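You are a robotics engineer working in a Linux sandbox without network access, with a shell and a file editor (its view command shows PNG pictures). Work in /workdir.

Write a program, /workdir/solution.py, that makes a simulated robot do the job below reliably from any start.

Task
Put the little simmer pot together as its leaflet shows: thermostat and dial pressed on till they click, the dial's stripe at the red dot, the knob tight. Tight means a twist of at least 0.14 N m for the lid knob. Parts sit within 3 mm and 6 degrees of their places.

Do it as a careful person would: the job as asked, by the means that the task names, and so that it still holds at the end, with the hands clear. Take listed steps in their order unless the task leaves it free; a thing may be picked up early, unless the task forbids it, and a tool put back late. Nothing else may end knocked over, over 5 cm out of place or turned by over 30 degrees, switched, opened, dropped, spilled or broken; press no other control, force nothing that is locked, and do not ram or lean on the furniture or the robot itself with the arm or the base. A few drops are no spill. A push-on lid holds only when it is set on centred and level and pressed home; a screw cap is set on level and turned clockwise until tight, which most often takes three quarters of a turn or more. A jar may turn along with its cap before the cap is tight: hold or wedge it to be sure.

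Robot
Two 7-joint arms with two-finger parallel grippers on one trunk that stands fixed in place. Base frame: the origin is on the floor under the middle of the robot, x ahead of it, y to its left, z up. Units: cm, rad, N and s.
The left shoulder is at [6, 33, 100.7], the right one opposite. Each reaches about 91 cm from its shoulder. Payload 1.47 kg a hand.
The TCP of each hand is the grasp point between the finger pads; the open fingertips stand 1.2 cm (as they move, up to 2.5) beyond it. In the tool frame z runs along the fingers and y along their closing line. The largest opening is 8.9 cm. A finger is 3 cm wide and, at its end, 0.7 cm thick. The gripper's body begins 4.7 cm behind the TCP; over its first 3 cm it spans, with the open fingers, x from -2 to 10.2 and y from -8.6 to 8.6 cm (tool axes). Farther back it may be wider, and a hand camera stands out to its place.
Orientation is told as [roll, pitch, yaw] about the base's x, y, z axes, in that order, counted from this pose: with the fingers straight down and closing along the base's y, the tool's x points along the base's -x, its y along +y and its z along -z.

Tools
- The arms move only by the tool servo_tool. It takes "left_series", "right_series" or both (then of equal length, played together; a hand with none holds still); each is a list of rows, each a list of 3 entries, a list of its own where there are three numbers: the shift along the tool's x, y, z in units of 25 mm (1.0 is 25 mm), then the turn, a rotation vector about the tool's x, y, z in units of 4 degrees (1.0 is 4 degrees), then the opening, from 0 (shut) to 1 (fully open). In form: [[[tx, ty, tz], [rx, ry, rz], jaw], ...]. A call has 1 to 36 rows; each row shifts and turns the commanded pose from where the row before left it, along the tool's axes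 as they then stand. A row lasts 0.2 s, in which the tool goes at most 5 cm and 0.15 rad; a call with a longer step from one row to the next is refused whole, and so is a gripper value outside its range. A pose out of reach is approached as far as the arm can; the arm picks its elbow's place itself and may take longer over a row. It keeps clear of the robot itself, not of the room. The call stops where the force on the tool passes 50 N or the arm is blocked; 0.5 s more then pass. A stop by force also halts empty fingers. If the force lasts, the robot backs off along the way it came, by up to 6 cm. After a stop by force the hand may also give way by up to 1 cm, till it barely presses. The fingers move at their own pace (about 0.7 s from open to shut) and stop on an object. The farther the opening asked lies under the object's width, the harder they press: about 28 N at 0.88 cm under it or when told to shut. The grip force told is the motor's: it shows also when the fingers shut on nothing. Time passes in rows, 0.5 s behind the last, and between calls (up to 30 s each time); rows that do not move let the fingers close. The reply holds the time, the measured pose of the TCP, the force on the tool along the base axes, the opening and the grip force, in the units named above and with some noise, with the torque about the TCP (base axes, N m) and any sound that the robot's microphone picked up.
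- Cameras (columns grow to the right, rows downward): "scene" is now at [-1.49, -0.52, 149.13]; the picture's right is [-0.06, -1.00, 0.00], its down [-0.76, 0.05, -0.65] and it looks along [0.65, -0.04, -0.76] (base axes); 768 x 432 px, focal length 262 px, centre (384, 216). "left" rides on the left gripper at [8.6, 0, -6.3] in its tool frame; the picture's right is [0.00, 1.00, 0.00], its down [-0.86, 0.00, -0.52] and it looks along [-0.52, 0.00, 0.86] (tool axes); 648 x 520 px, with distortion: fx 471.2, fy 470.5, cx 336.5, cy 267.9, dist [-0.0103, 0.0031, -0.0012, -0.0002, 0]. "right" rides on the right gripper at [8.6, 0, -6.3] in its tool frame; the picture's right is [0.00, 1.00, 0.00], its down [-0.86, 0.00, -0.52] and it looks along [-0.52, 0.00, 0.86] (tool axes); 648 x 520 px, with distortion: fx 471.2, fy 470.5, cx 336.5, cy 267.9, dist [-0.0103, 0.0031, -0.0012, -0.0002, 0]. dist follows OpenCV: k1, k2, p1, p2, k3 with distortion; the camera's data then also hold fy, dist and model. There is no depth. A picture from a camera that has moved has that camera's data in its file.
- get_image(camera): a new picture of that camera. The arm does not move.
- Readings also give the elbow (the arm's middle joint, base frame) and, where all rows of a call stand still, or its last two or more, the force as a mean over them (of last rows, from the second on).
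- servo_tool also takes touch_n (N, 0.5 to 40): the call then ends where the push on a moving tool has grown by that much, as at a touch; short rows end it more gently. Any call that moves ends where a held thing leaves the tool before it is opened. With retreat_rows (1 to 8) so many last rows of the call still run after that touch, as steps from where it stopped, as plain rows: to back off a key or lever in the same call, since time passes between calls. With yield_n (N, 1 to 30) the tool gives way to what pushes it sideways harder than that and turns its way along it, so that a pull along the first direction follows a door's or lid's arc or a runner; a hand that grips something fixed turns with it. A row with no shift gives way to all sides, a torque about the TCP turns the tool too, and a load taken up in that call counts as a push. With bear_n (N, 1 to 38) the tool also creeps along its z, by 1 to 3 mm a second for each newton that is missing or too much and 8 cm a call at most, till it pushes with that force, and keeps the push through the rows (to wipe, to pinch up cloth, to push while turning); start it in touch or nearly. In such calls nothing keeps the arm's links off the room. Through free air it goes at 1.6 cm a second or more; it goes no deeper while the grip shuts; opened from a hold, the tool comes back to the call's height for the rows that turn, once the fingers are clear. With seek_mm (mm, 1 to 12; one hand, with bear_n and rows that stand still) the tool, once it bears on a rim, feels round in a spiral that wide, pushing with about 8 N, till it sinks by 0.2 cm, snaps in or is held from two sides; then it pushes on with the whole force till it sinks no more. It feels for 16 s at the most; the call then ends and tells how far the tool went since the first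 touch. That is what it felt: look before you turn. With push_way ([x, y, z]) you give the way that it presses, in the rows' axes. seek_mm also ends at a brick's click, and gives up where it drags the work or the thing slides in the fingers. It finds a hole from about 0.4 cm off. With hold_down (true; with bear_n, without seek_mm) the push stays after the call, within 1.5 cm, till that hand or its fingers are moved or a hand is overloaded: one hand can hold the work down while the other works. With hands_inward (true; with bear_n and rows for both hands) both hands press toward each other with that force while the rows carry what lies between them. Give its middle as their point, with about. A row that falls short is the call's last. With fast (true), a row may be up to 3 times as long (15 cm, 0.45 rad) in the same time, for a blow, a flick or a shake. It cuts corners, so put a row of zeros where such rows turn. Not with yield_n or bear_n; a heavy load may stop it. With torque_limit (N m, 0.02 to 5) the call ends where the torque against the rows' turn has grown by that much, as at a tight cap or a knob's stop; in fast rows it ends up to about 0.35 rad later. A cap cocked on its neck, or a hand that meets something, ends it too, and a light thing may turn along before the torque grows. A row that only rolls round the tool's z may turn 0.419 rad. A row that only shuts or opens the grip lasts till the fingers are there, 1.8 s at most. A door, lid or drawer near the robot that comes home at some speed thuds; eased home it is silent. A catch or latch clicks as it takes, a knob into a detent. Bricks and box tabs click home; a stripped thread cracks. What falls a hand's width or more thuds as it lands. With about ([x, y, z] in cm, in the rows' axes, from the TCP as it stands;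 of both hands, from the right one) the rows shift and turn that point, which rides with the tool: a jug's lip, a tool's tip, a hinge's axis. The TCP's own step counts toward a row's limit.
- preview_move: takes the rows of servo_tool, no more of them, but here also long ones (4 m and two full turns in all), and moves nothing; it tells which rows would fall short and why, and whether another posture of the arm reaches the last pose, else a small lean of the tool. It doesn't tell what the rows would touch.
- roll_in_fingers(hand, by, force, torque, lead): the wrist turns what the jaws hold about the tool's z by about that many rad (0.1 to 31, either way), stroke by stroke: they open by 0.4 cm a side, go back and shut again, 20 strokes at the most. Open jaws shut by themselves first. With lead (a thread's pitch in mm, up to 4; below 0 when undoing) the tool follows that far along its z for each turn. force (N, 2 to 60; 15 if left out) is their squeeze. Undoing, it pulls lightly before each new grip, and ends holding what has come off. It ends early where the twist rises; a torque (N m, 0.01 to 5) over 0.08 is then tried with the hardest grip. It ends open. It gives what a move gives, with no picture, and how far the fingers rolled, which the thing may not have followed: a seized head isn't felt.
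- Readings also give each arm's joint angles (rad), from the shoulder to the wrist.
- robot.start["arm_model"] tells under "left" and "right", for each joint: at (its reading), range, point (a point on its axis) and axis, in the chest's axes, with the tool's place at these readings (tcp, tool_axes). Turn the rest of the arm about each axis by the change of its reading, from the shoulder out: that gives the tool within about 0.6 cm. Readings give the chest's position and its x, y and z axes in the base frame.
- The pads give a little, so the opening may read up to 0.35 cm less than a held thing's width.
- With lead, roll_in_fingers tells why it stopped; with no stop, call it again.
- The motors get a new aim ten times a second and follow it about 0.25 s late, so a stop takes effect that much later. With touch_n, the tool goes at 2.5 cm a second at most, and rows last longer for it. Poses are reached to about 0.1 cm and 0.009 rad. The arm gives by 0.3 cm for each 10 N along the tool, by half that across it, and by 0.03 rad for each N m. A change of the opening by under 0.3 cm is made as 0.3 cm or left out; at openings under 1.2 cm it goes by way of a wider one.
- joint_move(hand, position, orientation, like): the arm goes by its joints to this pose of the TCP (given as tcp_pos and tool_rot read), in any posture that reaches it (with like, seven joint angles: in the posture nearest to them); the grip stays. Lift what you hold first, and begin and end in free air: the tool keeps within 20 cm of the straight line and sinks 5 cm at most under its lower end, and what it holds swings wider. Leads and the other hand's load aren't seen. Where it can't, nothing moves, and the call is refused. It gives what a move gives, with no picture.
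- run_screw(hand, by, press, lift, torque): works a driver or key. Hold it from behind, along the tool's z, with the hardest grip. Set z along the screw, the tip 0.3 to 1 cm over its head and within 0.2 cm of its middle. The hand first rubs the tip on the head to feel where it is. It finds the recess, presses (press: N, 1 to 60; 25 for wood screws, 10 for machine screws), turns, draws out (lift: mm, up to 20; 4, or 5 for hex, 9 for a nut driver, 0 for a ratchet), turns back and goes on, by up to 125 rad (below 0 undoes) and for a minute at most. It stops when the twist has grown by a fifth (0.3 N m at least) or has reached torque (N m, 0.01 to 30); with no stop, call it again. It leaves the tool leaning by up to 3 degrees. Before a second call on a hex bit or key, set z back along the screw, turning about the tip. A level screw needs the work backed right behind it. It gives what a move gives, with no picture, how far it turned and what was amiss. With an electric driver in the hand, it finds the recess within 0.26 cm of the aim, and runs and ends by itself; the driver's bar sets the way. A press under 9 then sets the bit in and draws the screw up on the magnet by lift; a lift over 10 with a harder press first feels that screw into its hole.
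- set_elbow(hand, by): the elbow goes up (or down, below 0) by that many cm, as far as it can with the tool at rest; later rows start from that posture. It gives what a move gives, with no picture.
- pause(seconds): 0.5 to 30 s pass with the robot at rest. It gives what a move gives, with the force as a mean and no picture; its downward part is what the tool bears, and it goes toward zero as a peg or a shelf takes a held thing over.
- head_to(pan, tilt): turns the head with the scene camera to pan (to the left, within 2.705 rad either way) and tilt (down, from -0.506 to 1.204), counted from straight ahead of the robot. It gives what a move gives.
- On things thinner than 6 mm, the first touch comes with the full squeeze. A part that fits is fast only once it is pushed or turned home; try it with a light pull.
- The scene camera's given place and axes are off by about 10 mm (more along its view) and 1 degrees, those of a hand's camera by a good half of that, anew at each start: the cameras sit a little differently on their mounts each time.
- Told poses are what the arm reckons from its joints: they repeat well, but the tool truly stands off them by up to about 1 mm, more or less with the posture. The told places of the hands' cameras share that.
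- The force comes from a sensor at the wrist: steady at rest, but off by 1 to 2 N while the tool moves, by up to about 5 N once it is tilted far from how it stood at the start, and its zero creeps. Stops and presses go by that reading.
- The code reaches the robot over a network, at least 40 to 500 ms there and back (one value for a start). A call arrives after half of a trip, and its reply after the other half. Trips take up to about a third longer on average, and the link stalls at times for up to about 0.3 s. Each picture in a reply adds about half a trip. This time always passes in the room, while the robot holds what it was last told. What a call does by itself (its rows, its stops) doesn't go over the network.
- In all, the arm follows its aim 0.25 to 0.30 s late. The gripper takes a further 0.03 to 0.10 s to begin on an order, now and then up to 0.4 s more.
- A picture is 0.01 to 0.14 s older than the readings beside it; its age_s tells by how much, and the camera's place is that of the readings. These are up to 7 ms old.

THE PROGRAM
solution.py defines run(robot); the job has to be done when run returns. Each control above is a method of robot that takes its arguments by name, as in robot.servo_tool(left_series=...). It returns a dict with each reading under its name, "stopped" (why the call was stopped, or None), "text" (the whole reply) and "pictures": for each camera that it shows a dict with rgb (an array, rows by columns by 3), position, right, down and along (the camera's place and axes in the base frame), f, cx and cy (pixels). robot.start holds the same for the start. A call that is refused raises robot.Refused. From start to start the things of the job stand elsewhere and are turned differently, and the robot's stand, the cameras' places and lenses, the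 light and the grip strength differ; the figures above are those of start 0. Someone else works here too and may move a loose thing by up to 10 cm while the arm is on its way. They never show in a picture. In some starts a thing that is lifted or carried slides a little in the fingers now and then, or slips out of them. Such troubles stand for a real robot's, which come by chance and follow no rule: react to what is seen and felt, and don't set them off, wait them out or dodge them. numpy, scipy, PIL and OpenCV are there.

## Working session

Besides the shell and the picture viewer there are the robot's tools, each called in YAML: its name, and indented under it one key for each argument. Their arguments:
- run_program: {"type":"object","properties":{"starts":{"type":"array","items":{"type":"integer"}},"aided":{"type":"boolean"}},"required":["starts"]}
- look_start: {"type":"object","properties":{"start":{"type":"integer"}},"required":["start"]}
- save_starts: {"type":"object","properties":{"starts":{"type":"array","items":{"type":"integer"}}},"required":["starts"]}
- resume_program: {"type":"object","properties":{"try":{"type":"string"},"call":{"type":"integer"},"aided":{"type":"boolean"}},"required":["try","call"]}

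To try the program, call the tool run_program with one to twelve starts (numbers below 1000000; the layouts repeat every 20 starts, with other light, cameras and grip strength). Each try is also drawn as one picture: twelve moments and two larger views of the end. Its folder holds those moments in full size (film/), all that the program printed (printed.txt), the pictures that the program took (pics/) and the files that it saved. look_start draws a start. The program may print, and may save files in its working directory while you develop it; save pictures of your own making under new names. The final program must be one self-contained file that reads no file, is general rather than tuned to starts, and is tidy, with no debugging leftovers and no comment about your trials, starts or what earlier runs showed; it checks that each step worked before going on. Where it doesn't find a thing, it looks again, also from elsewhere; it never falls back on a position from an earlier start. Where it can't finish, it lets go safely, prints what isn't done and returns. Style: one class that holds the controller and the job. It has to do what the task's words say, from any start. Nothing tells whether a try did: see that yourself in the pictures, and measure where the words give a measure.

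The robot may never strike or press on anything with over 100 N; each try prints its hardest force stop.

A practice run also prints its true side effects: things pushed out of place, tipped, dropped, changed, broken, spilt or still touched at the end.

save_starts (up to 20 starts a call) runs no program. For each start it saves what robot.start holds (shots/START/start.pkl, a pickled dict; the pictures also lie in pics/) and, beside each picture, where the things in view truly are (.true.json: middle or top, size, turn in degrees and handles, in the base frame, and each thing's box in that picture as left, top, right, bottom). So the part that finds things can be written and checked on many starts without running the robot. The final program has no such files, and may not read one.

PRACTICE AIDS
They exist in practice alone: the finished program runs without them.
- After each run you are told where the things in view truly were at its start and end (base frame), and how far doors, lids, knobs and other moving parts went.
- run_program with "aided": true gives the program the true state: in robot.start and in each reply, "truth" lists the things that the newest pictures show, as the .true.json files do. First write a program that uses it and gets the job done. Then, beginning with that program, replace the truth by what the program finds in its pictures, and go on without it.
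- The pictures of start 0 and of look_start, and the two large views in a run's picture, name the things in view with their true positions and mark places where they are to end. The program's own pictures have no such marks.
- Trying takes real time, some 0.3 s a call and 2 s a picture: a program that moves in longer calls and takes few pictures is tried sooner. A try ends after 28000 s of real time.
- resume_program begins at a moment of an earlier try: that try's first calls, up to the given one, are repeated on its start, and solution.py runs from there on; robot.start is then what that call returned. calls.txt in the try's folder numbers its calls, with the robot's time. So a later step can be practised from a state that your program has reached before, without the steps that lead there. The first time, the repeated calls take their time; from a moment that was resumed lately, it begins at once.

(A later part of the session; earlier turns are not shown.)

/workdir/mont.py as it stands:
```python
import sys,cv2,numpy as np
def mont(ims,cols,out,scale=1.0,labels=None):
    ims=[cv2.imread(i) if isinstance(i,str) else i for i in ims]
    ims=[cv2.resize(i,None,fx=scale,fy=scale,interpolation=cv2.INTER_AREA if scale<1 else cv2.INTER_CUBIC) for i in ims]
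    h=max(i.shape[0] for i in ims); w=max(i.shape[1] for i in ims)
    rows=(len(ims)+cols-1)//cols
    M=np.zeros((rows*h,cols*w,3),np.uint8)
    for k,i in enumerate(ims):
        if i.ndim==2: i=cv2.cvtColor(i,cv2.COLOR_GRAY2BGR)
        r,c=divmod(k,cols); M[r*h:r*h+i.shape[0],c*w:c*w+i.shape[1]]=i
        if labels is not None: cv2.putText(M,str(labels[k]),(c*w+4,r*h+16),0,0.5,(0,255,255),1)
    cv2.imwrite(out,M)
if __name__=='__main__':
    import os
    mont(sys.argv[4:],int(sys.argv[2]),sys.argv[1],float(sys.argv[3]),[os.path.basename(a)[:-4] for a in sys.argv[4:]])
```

View /workdir/v/a.png

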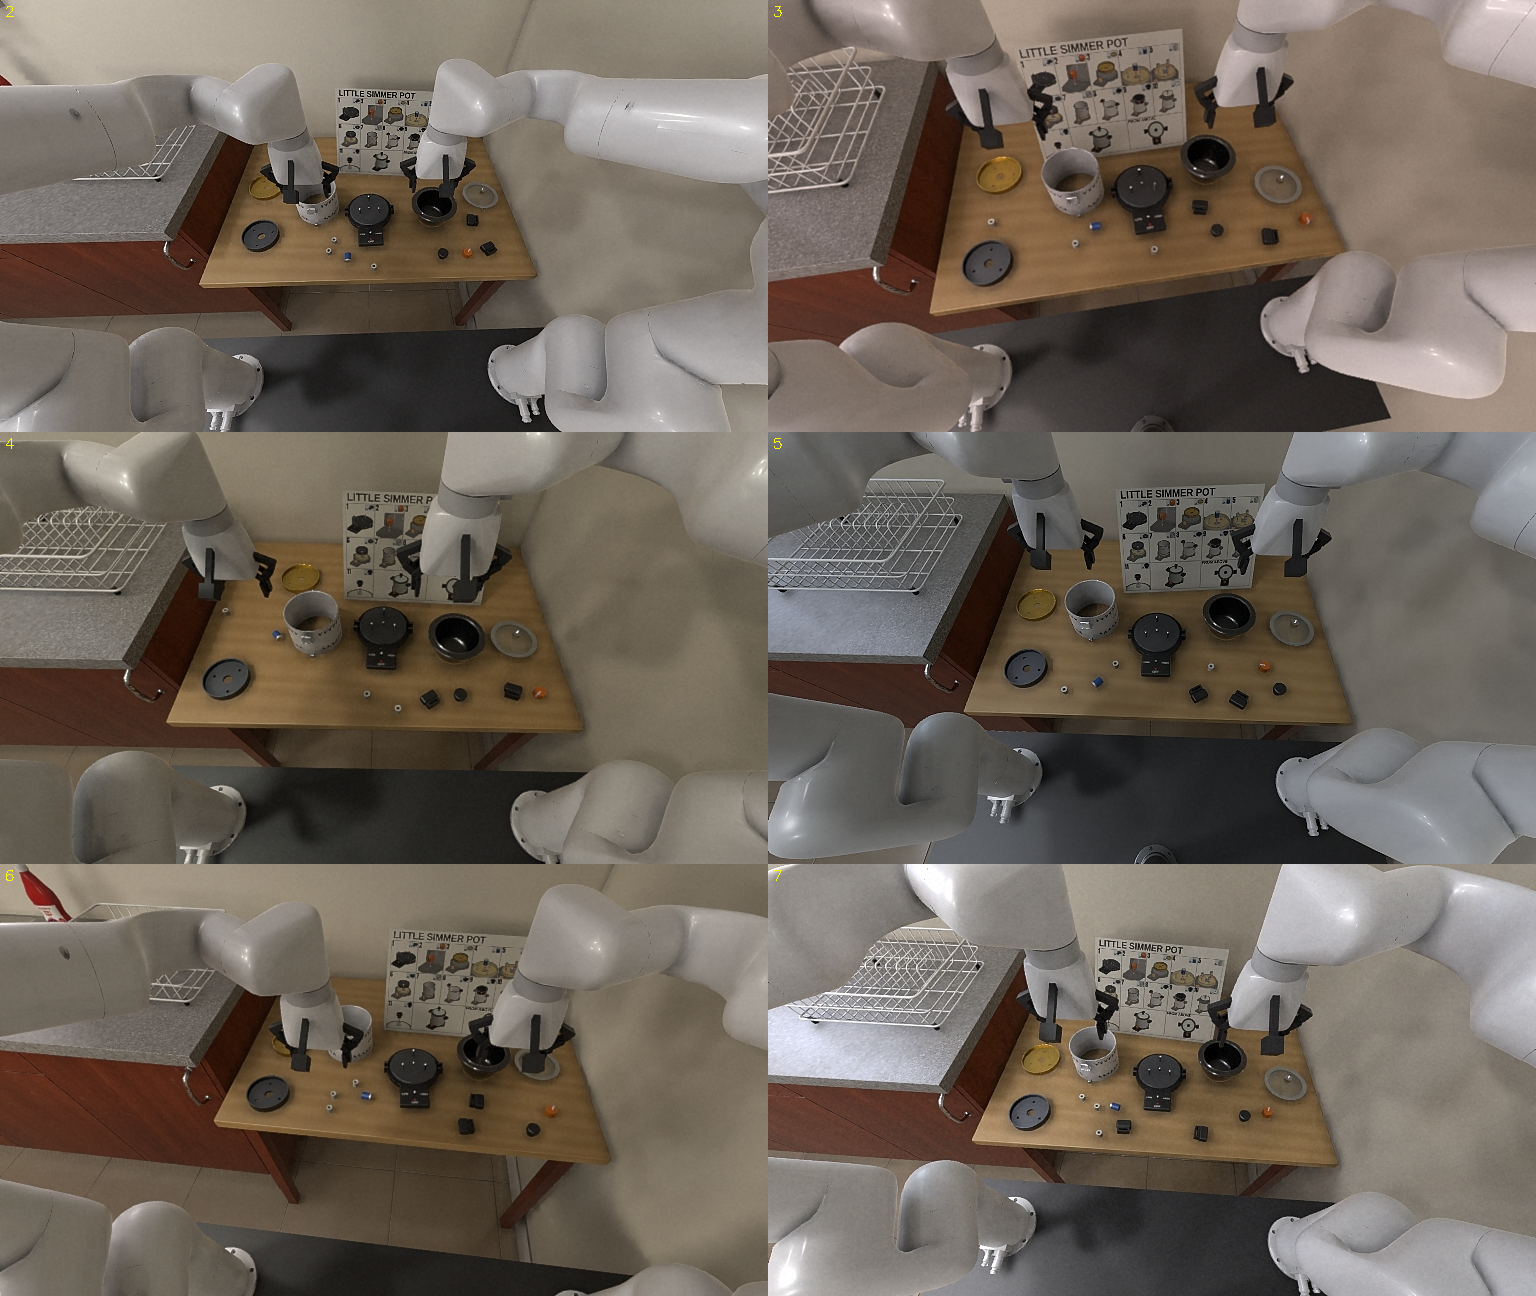

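View /workdir/v/b.png

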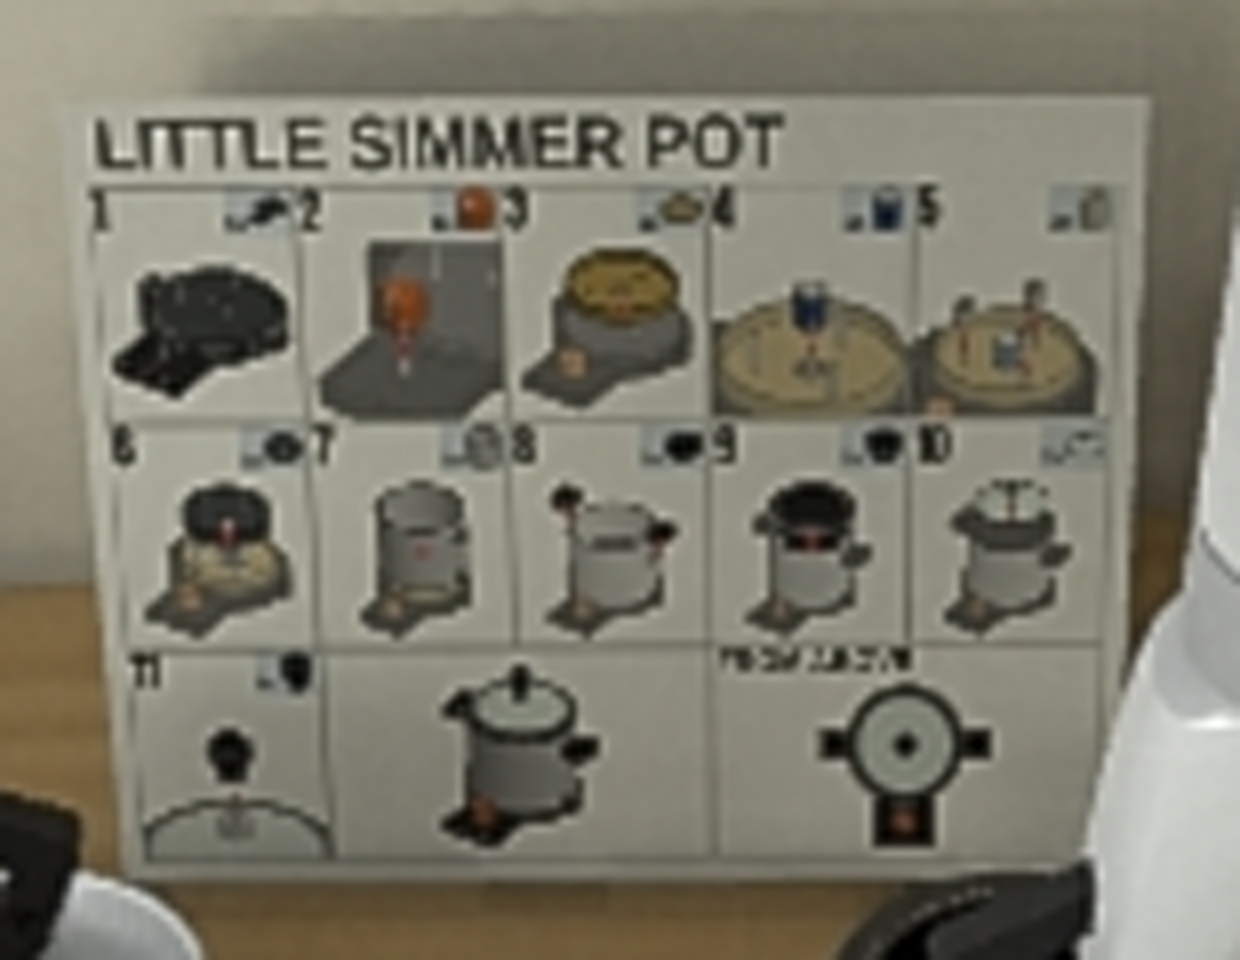

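```bash
cd /workdir; cat > lib0.py <<'E'
import numpy as np, cv2, pickle, time, os
from scipy.spatial.transform import Rotation as Rot
R0=np.diag([-1.,1,-1])
def ori(yaw=0,pitch=0,roll=0):
    return Rot.from_euler('xyz',[roll,pitch,yaw]).as_matrix()@R0
def rpy(R): return Rot.from_matrix(R@R0).as_euler('xyz')
class B:
    def __init__(s,robot):
        s.r=robot; s.last=robot.start; s.jaw={'left':1.,'right':1.}; s.n=0; s.truth=robot.start.get('truth')
    def pose(s,h):
        r=s.last[h+'_tool_rot']
        return np.array(s.last[h+'_tcp_pos'],float),ori(r[2],r[1],r[0])
    def rows(s,h,p1,R1,jaw,step=4.0,rstep=0.14,frm=None):
        p,R=frm or s.pose(h)
        rv=Rot.from_matrix(R.T@R1).as_rotvec()
        n=max(1,int(np.ceil(max(np.linalg.norm(p1-p)/step,np.linalg.norm(rv)/rstep))))
        out=[]
        for i in range(n):
            Ri=R@Rot.from_rotvec(rv*i/n).as_matrix()
            out.append([list(map(float,Ri.T@(p1-p)/n/2.5)),list(map(float,np.degrees(rv/n)/4)),jaw])
        return out
    def servo(s,h,rows,**k):
        for i in range(0,len(rows),36):
            s.last=s.r.servo_tool(**{h+'_series':rows[i:i+36]},**k)
            if s.last['stopped']: print('STOP',s.last['stopped']); break
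        return s.last
    def move(s,h,p1,R1=None,jaw=None,step=4.0,**k):
        if R1 is None: R1=s.pose(h)[1]
        if jaw is not None: s.jaw[h]=jaw
        p1=np.array(p1,float)
        s.servo(h,s.rows(h,p1,R1,s.jaw[h],step),**k)
        p,R=s.pose(h)
        print(h,'move',np.round(p1,2),'err',np.round(p-p1,2),np.round(Rot.from_matrix(R@R1.T).as_rotvec(),3),'F',s.last[h+'_force'],'t',s.last['t'],'q',s.last[h+'_joint angles'])
        return s.last
    def snap(s,c,tag=''):
        r=s.r.get_image(camera=c); s.n+=1
        pickle.dump(r,open(f'im{s.n:03d}_{c}_{tag}.pkl','wb'))
        if 'left_tcp_pos' in r: s.last=r
        return r
    def cam_to(s,h,target,dist,yaw=0,pitch=0):
        R=ori(yaw,pitch)
        a=R@np.array([-0.517,0,0.856]); c=np.array(target)-a*dist
        return s.move(h,c-R@np.array([8.6,0,-6.3]),R)
E
cat lib0.py > solution.py; cat >> solution.py <<'E'
def run(robot):
    b=B(robot)
    print(os.getcwd(), robot.start.keys()); print(robot.start['truth'])
    T={}
    for t in robot.start['truth']: T.setdefault(t['name'],[]).append(np.array(t['centre']))
    b.move('left',[40,35,105],ori())
    b.move('right',[40,-10,105],ori())
    r=b.snap('right'); print(r['text']); print(r.keys())
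    L=T['simmer pot leaflet'][0]
    b.cam_to('right',L+[-2,0,0],38,0,-0.55); b.snap('right','leaf')
    for dz in (6,-3):
        for dy in (-13,0,13):
            b.cam_to('right',L+[-1.5+dz*0.4,dy,dz],23,0,-0.45); b.snap('right','leaf')
    print(b.last['text'])
    b.move('right',[40,-20,105],ori())
    b.snap('scene')
E
```

```text
(no output)
```

run_program:
  starts: [5]
  aided: true

```text
start 5: the program ran to its end; ended at 22 s after 19 calls; force stops 0; side effects: none; picture: runs/003_start5/film.png
truly, at the start (base frame, cm): simmer pot base middle [42.7, 1.2, 76.8], turned -90.0 degrees; gold heat shield middle [56.4, 39.8, 74.7], turned -62.0 degrees; ceramic spacer middle [27.4, 25.2, 74.9], turned 51.0 degrees; ceramic spacer middle [35.5, 12.4, 74.9], turned -107.0 degrees; ceramic spacer middle [35.4, -13.9, 74.9], turned -36.0 degrees; grey heating plate middle [33.7, 37.2, 75.0], turned -65.0 degrees; white pot shell middle [51.4, 20.2, 79.1], turned -3.0 degrees; black side handle middle [26.1, -20.6, 75.0], turned 148.0 degrees; black side handle middle [27.4, -10.1, 75.0], turned -151.0 degrees; little crock middle [49.1, -18.9, 78.0], turned -110.0 degrees; little glass lid middle [49.5, -39.0, 76.4], turned 6.0 degrees; blue thermostat middle [29.9, 16.8, 75.0], turned 135.0 degrees; lid knob middle [29.0, -31.2, 75.3], turned 136.0 degrees; orange dial middle [36.1, -28.8, 74.9], turned 172.0 degrees; simmer pot leaflet middle [73.6, -7.7, 87.3], turned -85.0 degrees
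truly, at the end (base frame, cm): simmer pot base middle [42.7, 1.2, 76.8], turned -90.0 degrees; gold heat shield middle [56.4, 39.8, 74.7], turned -62.0 degrees; ceramic spacer middle [27.4, 25.2, 74.9], turned 51.0 degrees; ceramic spacer middle [35.5, 12.4, 74.9], turned -107.0 degrees; ceramic spacer middle [35.4, -13.9, 74.9], turned -36.0 degrees; grey heating plate middle [33.7, 37.2, 75.0], turned -65.0 degrees; white pot shell middle [51.4, 20.2, 79.1], turned -3.0 degrees; black side handle middle [26.1, -20.6, 75.0], turned 148.0 degrees; black side handle middle [27.4, -10.1, 75.0], turned -151.0 degrees; little crock middle [49.1, -18.9, 78.0], turned -110.0 degrees; little glass lid middle [49.5, -39.0, 76.4], turned 6.0 degrees; blue thermostat middle [29.9, 16.8, 75.0], turned 135.0 degrees; lid knob middle [29.0, -31.2, 75.3], turned 136.0 degrees; orange dial middle [36.1, -28.8, 74.9], turned 172.0 degrees; simmer pot leaflet middle [73.6, -7.7, 87.3], turned -85.0 degrees
ze': [42.0, 19.3, 26.5], 'yaw': -85.0, 'tilt': 0, 'foot_top_z': [74.0, 100.5]}]
left move [ 40.  35. 105.] err [-0.11 -0.01 -0.11] [-0.002  0.    -0.002] F [-0.3, 0.3, 0.1] t 1.5 q [1.077, -0.787, -0.794, 2.222, -0.527, 1.538, -2.67]
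right move [ 40. -10. 105.] err [ 0.02 -0.01 -0.08] [-0.002  0.     0.   ] F [0.1, 0.2, -0.4] t 2.8 q [0.665, -0.232, -0.063, 2.047, -0.016, 1.328, -2.532]
taken
dict_keys(['stopped', 'text', 'taken', 'truth', 'pictures'])
right move [ 48.47  -7.7  103.89] err [-0.03  0.01  0.09] [ 0.003  0.005 -0.003] F [-0.1, 0.2, 0.0] t 4.7 q [0.585, -0.25, 0.051, 2.264, -0.461, 0.73, -2.217]
right move [ 65.71 -20.7  103.92] err [0.09 0.11 0.19] [-0.003 -0.004  0.003] F [-0.1, 0.9, 0.2] t 6.9 q [0.419, 0.134, -0.199, 1.831, -0.112, 0.738, -2.848]
right move [ 65.71  -7.7  103.92] err [-0.07 -0.03 -0.06] [ 0.002 -0.001  0.001] F [0.3, 0.0, -0.2] t 9.0 q [0.55, 0.283, -0.113, 1.63, -0.215, 0.831, -2.581]
right move [ 65.71   5.3  103.92] err [ 0.08 -0.03 -0.03] [-0.    -0.001 -0.002] F [0.8, 0.3, 0.1] t 10.9 q [0.721, 0.56, -0.117, 1.211, -0.234, 1.018, -2.419]
right move [ 62.11 -20.7   94.92] err [-0.06  0.02  0.08] [ 0.003 -0.002  0.003] F [0.2, 0.1, -0.3] t 13.4 q [0.403, 0.11, -0.173, 2.133, -0.176, 0.466, -2.768]
right move [62.11 -7.7  94.92] err [ 0.19 -0.03 -0.08] [-0.006  0.    -0.008] F [0.0, 0.8, 0.2] t 15.3 q [0.623, 0.265, -0.168, 1.913, -0.295, 0.586, -2.45]
right move [62.11  5.3  94.92] err [-0.15 -0.03 -0.02] [0.003 0.003 0.001] F [0.4, 0.3, -0.2] t 17.9 q [0.745, 0.483, -0.098, 1.576, -0.328, 0.749, -2.272]
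t: 17.9
left_tcp_pos: [39.95, 34.98, 104.94]
left_tool_rot: [0.0, 0.0, -0.002]
left_force: [-0.4, 0.2, 0.0]
left_ft_torque: [-0.04, -0.06, 0.0]
left_width: 8.88
left_finger_force: 0.1
left_joint angles: [1.077, -0.782, -0.792, 2.218, -0.525, 1.538, -2.67]
left_elbow: [0.71, 50.69, 124.08]
right_tcp_pos: [61.96, 5.27, 94.9]
right_tool_rot: [0.003, -0.447, 0.0]
right_force: [0.4, 0.3, -0.2]
right_ft_torque: [-0.05, 0.07, -0.01]
right_width: 8.88
right_finger_force: 0.0
right_joint angles: [0.745, 0.483, -0.098, 1.576, -0.328, 0.749, -2.272]
right_elbow: [19.81, -21.01, 124.19]
right joints allow a turn about the tool's z of: [5.934, -0.873]
chest position: [0.01, 0.0, 100.69]
chest axes: [[1.0, 0.0, 0.0], [0.0, 1.0, 0.0], [0.0, 0.0, 1.0]]
head pan, tilt: [0.033, 1.016]
right move [ 40. -20. 105.] err [ 0.15 -0.02  0.07] [-0.002  0.002  0.003] F [0.2, 0.4, -0.1] t 21.6 q [0.611, -0.394, -0.204, 2.18, -0.08, 1.351, -2.705]
```

```bash
cd /workdir; ls -R runs/003_start5 | head -80; head -c 600 runs/003_start5/printed.txt; cat runs/003_start5/calls.txt; python3 -c "
from mont import *
import glob
f=sorted(glob.glob('runs/003_start5/pics/*right.png'))
print(f)
ims=[cv2.imread(x)[::-1,::-1].copy() for x in f[-6:]]
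mont([ims[i] for i in (2,1,0,5,4,3)],3,'v/a.png',1)
"
```

```text
runs/003_start5:
calls.txt
film
film.png
im001_right_.pkl
im002_right_leaf.pkl
im003_right_leaf.pkl
im004_right_leaf.pkl
im005_right_leaf.pkl
im006_right_leaf.pkl
im007_right_leaf.pkl
im008_right_leaf.pkl
im009_scene_.pkl
pics
printed.txt
solution.py

runs/003_start5/film:
00_0s.png
01_0s.png
02_7s.png
03_7s.png
04_13s.png
05_13s.png
06_22s.png
07_22s.png
08_22s.png
09_22s.png
10_22s.png
11_22s.png

runs/003_start5/pics:
000_left.json
000_left.png
000_right.json
000_right.png
000_scene.json
000_scene.png
003_right.json
003_right.png
005_right.json
005_right.png
008_right.json
008_right.png
010_right.json
010_right.png
012_right.json
012_right.png
015_right.json
015_right.png
017_right.json
017_right.png
019_right.json
019_right.png
022_scene.json
022_scene.png
/workdir/runs/003_start5 dict_keys(['stopped', 'text', 't', 'left_tcp_pos', 'left_tool_rot', 'left_force', 'left_ft_torque', 'left_width', 'left_finger_force', 'left_joint angles', 'left_elbow', 'right_tcp_pos', 'right_tool_rot', 'right_force', 'right_ft_torque', 'right_width', 'right_finger_force', 'right_joint angles', 'right_elbow', 'chest position', 'chest axes', 'head pan, tilt', 'truth', 'pictures', 'arm_model'])
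[{'name': 'simmer pot base', 'centre': [42.7, 1.2, 76.8], 'size': [16.8, 21.1, 5.6], 'yaw': -90.0, 'tilt': 0, 'foot_top_z': [74.0, 79.6]}, {'name': 'gold heat shield', 'centre':1 1.5 s servo_tool
2 2.8 s servo_tool
3 3.0 s get_image
4 4.7 s servo_tool
5 4.9 s get_image
6 6.9 s servo_tool
7 7.1 s get_image
8 9.0 s servo_tool
9 9.2 s get_image
10 10.9 s servo_tool
11 11.1 s get_image
12 13.4 s servo_tool
13 13.7 s get_image
14 15.3 s servo_tool
15 15.5 s get_image
16 17.9 s servo_tool
17 18.2 s get_image
18 21.6 s servo_tool
19 21.8 s get_image
['runs/003_start5/pics/000_right.png', 'runs/003_start5/pics/003_right.png', 'runs/003_start5/pics/005_right.png', 'runs/003_start5/pics/008_right.png', 'runs/003_start5/pics/010_right.png', 'runs/003_start5/pics/012_right.png', 'runs/003_start5/pics/015_right.png', 'runs/003_start5/pics/017_right.png', 'runs/003_start5/pics/019_right.png']
```

View /workdir/v/a.png

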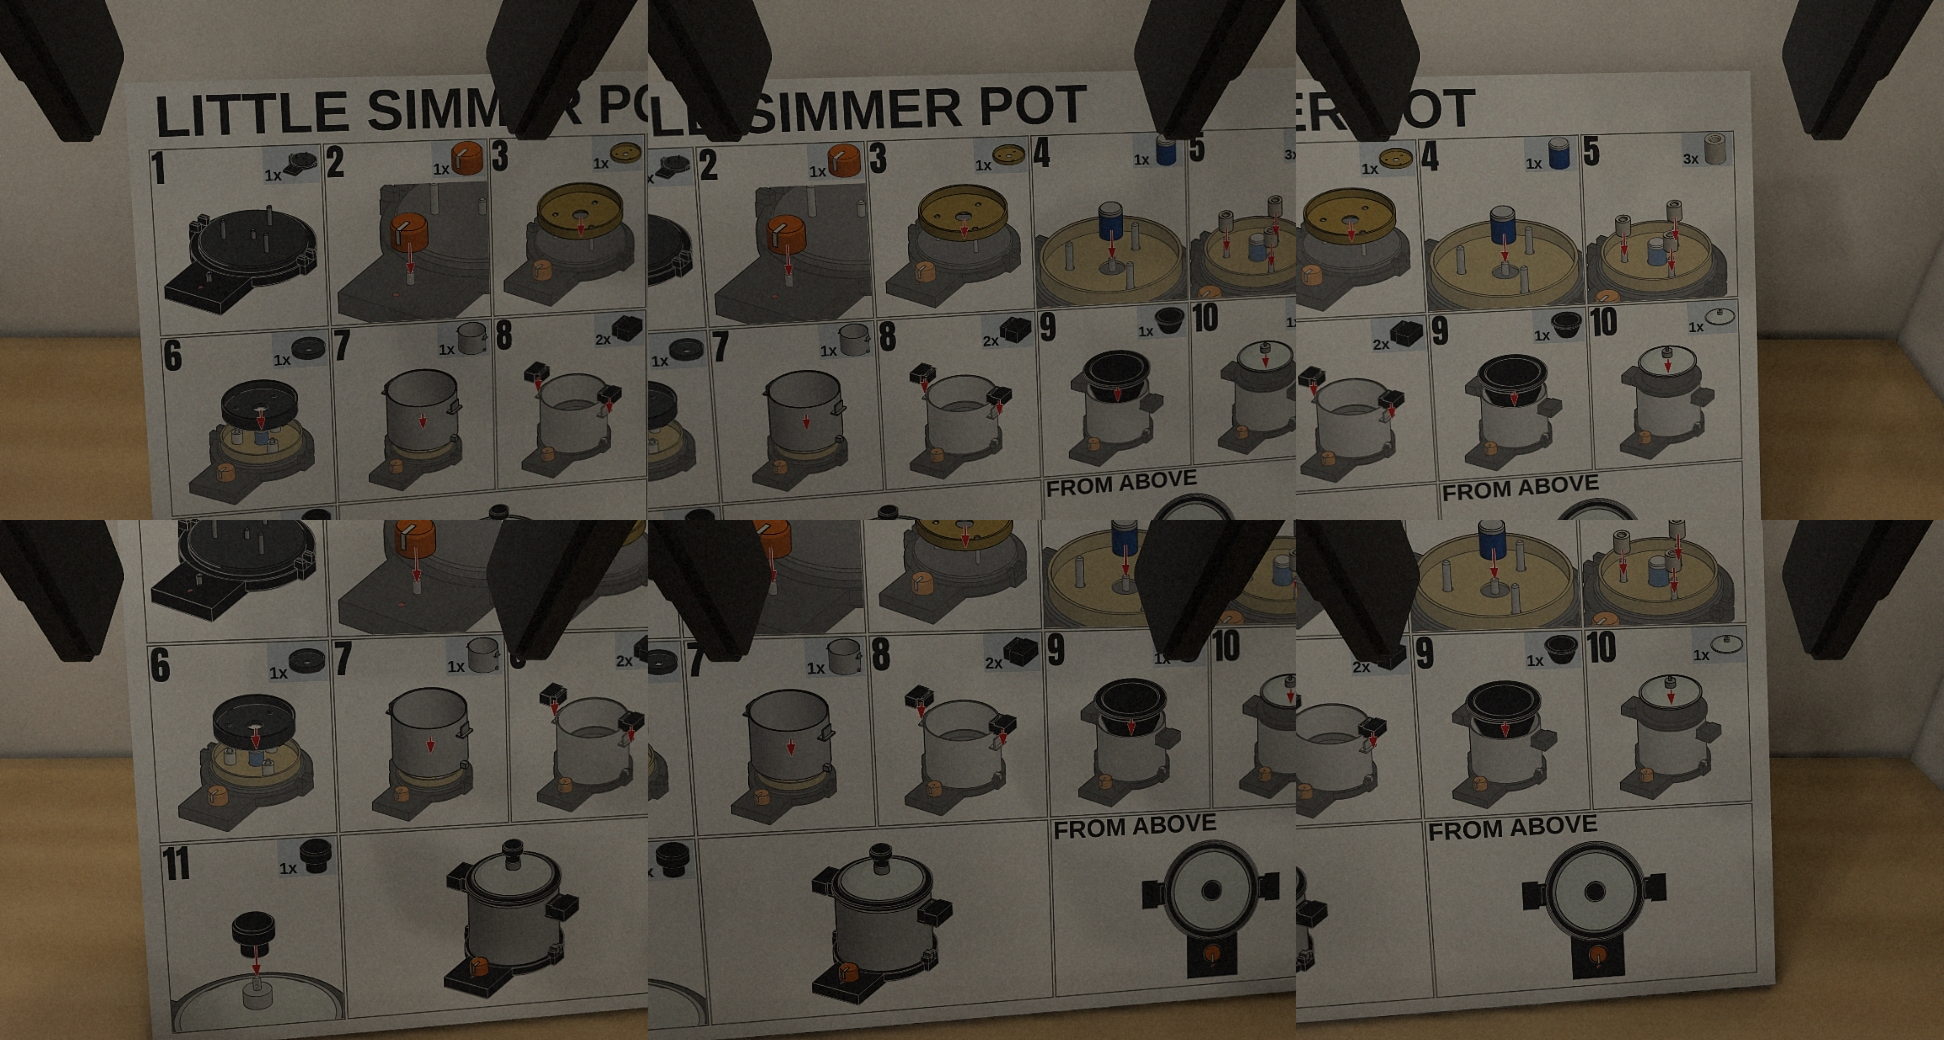

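```bash
cd /workdir; python3 -c "
from mont import *
import glob
f=sorted(glob.glob('runs/003_start5/pics/*right.png'))
ims=[cv2.imread(x)[::-1,::-1].copy() for x in f[-6:]]
g=lambda i:(255*np.clip(i/150.,0,1)**0.6).astype(np.uint8)
A=ims[2];B=ims[1];C=ims[5];D=ims[4];E=ims[0]
mont([g(x) for x in [A[150:330,150:330],A[150:330,320:500],B[140:320,210:390],E[140:320,120:300],C[130:310,150:330],C[130:310,330:510],D[130:310,215:395],C[330:510,160:340],D[310:490,140:320]]],3,'v/a.png',3)
"
```

```text
(no output)
```

View /workdir/v/a.png

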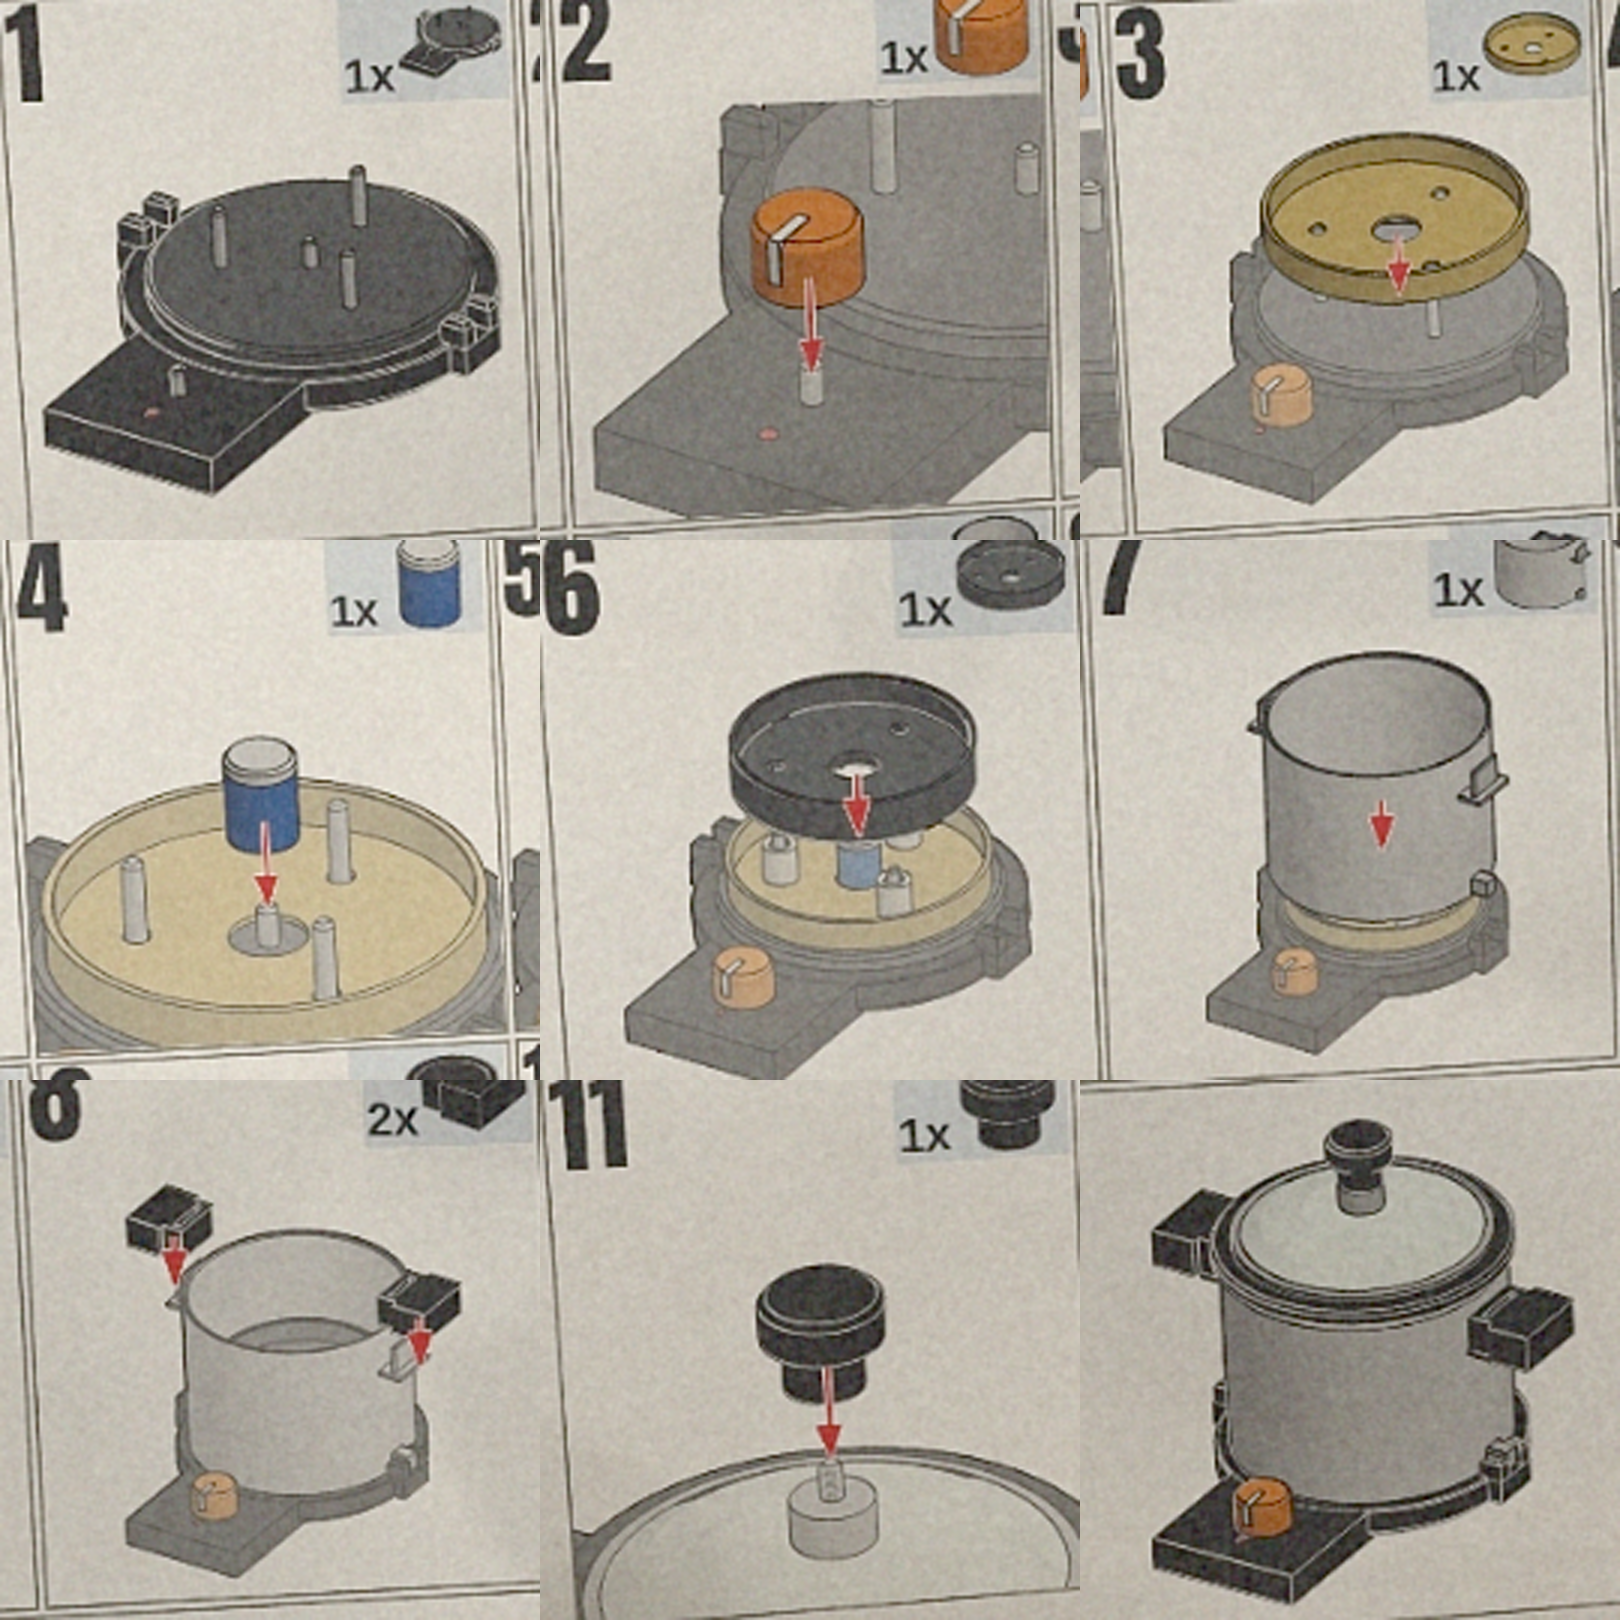

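```bash
cd /workdir; cat lib0.py > solution.py; cat >> solution.py <<'E'
def run(robot):
    b=B(robot)
    T={}
    for t in robot.start['truth']: T.setdefault(t['name'],[]).append(np.array(t['centre']))
    b.move('left',[40,35,105],ori())
    def views(h,name,c,d,vs):
        for yaw,pitch in vs:
            b.cam_to(h,c,d,yaw,pitch); b.snap(h,name)
    V=[(0,0.54),(0,0),(0.9,0),(-0.9,0)]
    c=T['simmer pot base'][0]
    views('right','base',c,27,V)
    views('right','base',c+[2,0,0],19,V)
    views('right','base',c+[-6,0,-1],18,V[:2])
    views('right','base',c+[2,-7,-1],19,[V[0],V[2]])
    views('right','crock',T['little crock'][0]+[0,0,3],22,V[:3])
    views('right','lid',T['little glass lid'][0],21,V[:3])
    views('right','knob',T['lid knob'][0],17,V[:2]+[(0,-0.3)])
    views('right','dial',T['orange dial'][0],17,V[:2])
    views('right','handle',T['black side handle'][0],17,V+[(0,-0.3)])
    b.move('right',[40,-35,105],ori())
    views('left','shell',T['white pot shell'][0]+[0,0,4],24,V)
    b.move('left',[45,35,100],ori())
    views('left','shield',T['gold heat shield'][0],22,V[:2])
    views('left','plate',T['grey heating plate'][0],20,V[:2])
    views('left','spacer',T['ceramic spacer'][0],17,V[:2])
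    views('left','thermo',T['blue thermostat'][0],17,V)
    b.move('left',[40,35,105],ori())
    b.snap('scene')
E
```

```text
(no output)
```

run_program:
  starts: [7]
  aided: true

```text
start 7: the program ran to its end; ended at 99 s after 89 calls; force stops 0; side effects: none; picture: runs/004_start7/film.png
truly, at the start (base frame, cm): simmer pot base middle [48.8, 0.2, 76.8], turned -90.0 degrees; gold heat shield middle [55.1, 39.6, 74.7], turned -89.0 degrees; ceramic spacer middle [41.3, 22.9, 74.9], turned -10.0 degrees; ceramic spacer middle [38.4, 17.9, 74.9], turned 4.0 degrees; ceramic spacer middle [30.0, 15.8, 74.9], turned 14.0 degrees; grey heating plate middle [35.3, 37.0, 75.0], turned 152.0 degrees; white pot shell middle [55.1, 20.9, 79.1], turned -8.0 degrees; black side handle middle [32.0, -12.3, 75.0], turned -98.0 degrees; black side handle middle [32.6, 9.3, 75.0], turned 2.0 degrees; little crock middle [54.7, -18.6, 78.0], turned -81.0 degrees; little glass lid middle [51.2, -39.4, 76.4], turned -10.0 degrees; blue thermostat middle [38.9, 12.7, 75.0], turned 74.0 degrees; lid knob middle [38.0, -24.9, 75.3], turned -122.0 degrees; orange dial middle [40.1, -31.9, 74.9], turned 67.0 degrees
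truly, at the end (base frame, cm): simmer pot base middle [48.8, 0.2, 76.8], turned -90.0 degrees; gold heat shield middle [55.1, 39.6, 74.7], turned -89.0 degrees; ceramic spacer middle [41.3, 22.9, 74.9], turned -10.0 degrees; ceramic spacer middle [38.4, 17.9, 74.9], turned 4.0 degrees; ceramic spacer middle [30.0, 15.8, 74.9], turned 14.0 degrees; grey heating plate middle [40.0, 41.1, 75.0], turned 150.0 degrees; white pot shell middle [55.1, 20.9, 79.1], turned -8.0 degrees; black side handle middle [32.0, -12.3, 75.0], turned -98.0 degrees; black side handle middle [32.6, 9.3, 75.0], turned 2.0 degrees; little crock middle [54.7, -18.6, 78.0], turned -81.0 degrees; little glass lid middle [51.2, -39.4, 76.4], turned -10.0 degrees; blue thermostat middle [38.9, 12.7, 75.0], turned 74.0 degrees; lid knob middle [38.0, -24.9, 75.3], turned -122.0 degrees; orange dial middle [40.1, -31.9, 74.9], turned 67.0 degrees; simmer pot leaflet middle [78.0, 2.6, 87.3], turned -95.0 degrees
.9  97.28] err [0.04 0.06 0.04] [-0.003  0.    -0.003] F [-0.6, 0.1, 0.4] t 62.8 q [2.96, -1.159, -1.777, 0.627, -0.873, 2.26, -2.566]
left move [51.29 20.9  97.34] err [-0.07 -0.15 -0.07] [ 0.007 -0.002  0.002] F [-0.2, 0.2, 0.4] t 65.3 q [2.087, -1.021, -1.309, 1.95, -0.972, 1.587, -2.166]
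left move [52.73 17.92 97.34] err [ 0.03 -0.07  0.07] [-0.002  0.004  0.004] F [-0.3, 0.3, 0.4] t 67.6 q [2.171, -0.834, -1.449, 1.874, -0.831, 1.457, -1.33]
left move [52.73 23.88 97.34] err [0.02 0.01 0.05] [-0.008 -0.004 -0.006] F [-0.6, -0.4, 0.3] t 71.0 q [2.121, -1.262, -1.21, 1.902, -1.15, 1.784, -3.063]
left move [ 45.  35. 100.] err [-0.02  0.01  0.01] [ 0.005 -0.002  0.005] F [-0.5, -0.1, 0.2] t 73.3 q [1.649, -1.236, -1.04, 2.142, -0.995, 1.801, -2.328]
left move [59.16 39.6  86.88] err [-0.02 -0.01 -0.09] [ 0.002  0.004 -0.005] F [-0.1, -0.1, 0.3] t 75.1 q [2.459, -1.286, -1.709, 1.038, -1.059, 2.11, -2.749]
left move [52.33 39.6  87.23] err [ 0.06 -0.01  0.05] [ 0.004 -0.003  0.003] F [0.3, -0.3, 0.5] t 76.7 q [1.714, -1.304, -1.407, 2.084, -1.262, 1.578, -2.461]
left move [39.37 37.   85.18] err [-0.08 -0.03  0.08] [-0.004 -0.003  0.001] F [-0.1, 0.1, 0.5] t 78.3 q [1.763, -1.257, -1.496, 2.098, -0.899, 1.876, -2.386]
left move [33.56 37.   85.82] err [ 0.05  0.   -0.04] [-0.003  0.004  0.   ] F [-0.5, -0.2, 0.3] t 80.0 q [1.171, -1.464, -1.19, 2.728, -1.175, 1.623, -2.353]
left move [45.38 22.9  82.07] err [-0.1   0.13  0.03] [ 0.008  0.003 -0.002] F [0.0, 0.2, -0.1] t 82.6 q [2.243, -1.278, -1.648, 1.855, -0.88, 1.754, -2.208]
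left move [41.11 22.9  83.15] err [ 0.11 -0.02 -0.08] [-0.005  0.    -0.003] F [-0.1, -0.3, 0.1] t 85.0 q [1.817, -1.232, -1.415, 2.484, -1.241, 1.393, -1.988]
left move [42.98 12.7  82.17] err [0.07 0.07 0.01] [ 0.002 -0.002  0.004] F [0.0, 0.2, 0.5] t 87.4 q [2.45, -1.279, -1.662, 1.843, -0.831, 1.655, -2.039]
left move [38.71 12.7  83.25] err [-0.05  0.01  0.03] [ 0.     0.    -0.003] F [-0.2, 0.1, 0.6] t 89.2 q [2.14, -1.143, -1.449, 2.424, -1.196, 1.33, -1.744]
left move [38.78 12.55 83.25] err [-0.07 -0.05  0.02] [ 0.     0.    -0.001] F [-0.1, 0.3, 0.2] t 92.2 q [2.129, -1.009, -1.473, 2.429, -1.119, 1.215, -0.88]
left move [38.78 12.85 83.25] err [ 0.05 -0.01 -0.05] [-0.004 -0.     0.005] F [-0.2, 0.2, 0.1] t 95.6 q [2.15, -1.255, -1.431, 2.419, -1.258, 1.421, -2.609]
left move [ 40.  35. 105.] err [ 0.14 -0.06 -0.01] [-0.002 -0.002 -0.002] F [-0.4, -0.2, 0.4] t 99.0 q [1.532, -1.189, -0.871, 2.161, -0.836, 1.862, -2.337]
```

```bash
cd /workdir; cat > pk.py <<'E'
import pickle,glob,os,sys,numpy as np,cv2
from mont import mont
def load(f):
    r=pickle.load(open(f,'rb')); return r,list(r['pictures'].values())[0]
def gam(i,g=0.7): return (255*(i/255.)**g).astype(np.uint8)
def show(files,cols,out='v/a.png',scale=1,g=0.7):
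    mont([gam(load(f)[1]['rgb'][:,:,::-1],g) for f in files],cols,out,scale,[os.path.basename(f)[:-4] for f in files])
if __name__=='__main__':
    show(sys.argv[4:],int(sys.argv[2]),sys.argv[1],float(sys.argv[3]))
E
ls runs/004_start7/*.pkl | xargs -n1 basename | tr '\n' ' '; cd /workdir; python3 pk.py v/a.png 3 1 runs/004_start7/im00[1-9]*.pkl;  python3 pk.py v/b.png 3 1 runs/004_start7/im01[0-8]*.pkl; grep STOP runs/004_start7/printed.txt
```

```text
im001_right_base.pkl im002_right_base.pkl im003_right_base.pkl im004_right_base.pkl im005_right_base.pkl im006_right_base.pkl im007_right_base.pkl im008_right_base.pkl im009_right_base.pkl im010_right_base.pkl im011_right_base.pkl im012_right_base.pkl im013_right_crock.pkl im014_right_crock.pkl im015_right_crock.pkl im016_right_lid.pkl im017_right_lid.pkl im018_right_lid.pkl im019_right_knob.pkl im020_right_knob.pkl im021_right_knob.pkl im022_right_dial.pkl im023_right_dial.pkl im024_right_handle.pkl im025_right_handle.pkl im026_right_handle.pkl im027_right_handle.pkl im028_right_handle.pkl im029_left_shell.pkl im030_left_shell.pkl im031_left_shell.pkl im032_left_shell.pkl im033_left_shield.pkl im034_left_shield.pkl im035_left_plate.pkl im036_left_plate.pkl im037_left_spacer.pkl im038_left_spacer.pkl im039_left_thermo.pkl im040_left_thermo.pkl im041_left_thermo.pkl im042_left_thermo.pkl im043_scene_.pkl STOP stopped in row 8 (right hand): the arm was blocked (forearm on something outside); the commanded pose is now the measured one
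STOP stopped in row 3 (right hand): the arm was blocked (forearm on something outside); the commanded pose is now the measured one
STOP stopped in row 3 (right hand): the arm was blocked (forearm on something outside); the commanded pose is now the measured one
STOP stopped in row 2 (right hand): the arm was blocked (forearm on something outside); the commanded pose is now the measured one
STOP stopped in row 2 (right hand): the arm was blocked (forearm on something outside); the commanded pose is now the measured one
STOP stopped in row 2 (right hand): the arm was blocked (forearm on something outside); the commanded pose is now the measured one
STOP stopped in row 2 (right hand): the arm was blocked (forearm on something outside); the commanded pose is now the measured one
STOP stopped in row 2 (right hand): the arm was blocked (forearm on something outside); the commanded pose is now the measured one
STOP stopped in row 2 (right hand): the arm was blocked (forearm on something outside); the commanded pose is now the measured one
STOP stopped in row 2 (right hand): the arm was blocked (forearm on something outside); the commanded pose is now the measured one
STOP stopped in row 2 (right hand): the arm was blocked (forearm on something outside); the commanded pose is now the measured one
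STOP stopped in row 2 (right hand): the arm was blocked (forearm on something outside); the commanded pose is now the measured one
STOP stopped in row 2 (right hand): the arm was blocked; the commanded pose is now the measured one
STOP stopped in row 2 (right hand): the arm was blocked; the commanded pose is now the measured one
STOP stopped in row 2 (right hand): the arm was blocked; the commanded pose is now the measured one
STOP stopped in row 2 (right hand): the arm was blocked; the commanded pose is now the measured one
STOP stopped in row 2 (right hand): the arm was blocked; the commanded pose is now the measured one
```

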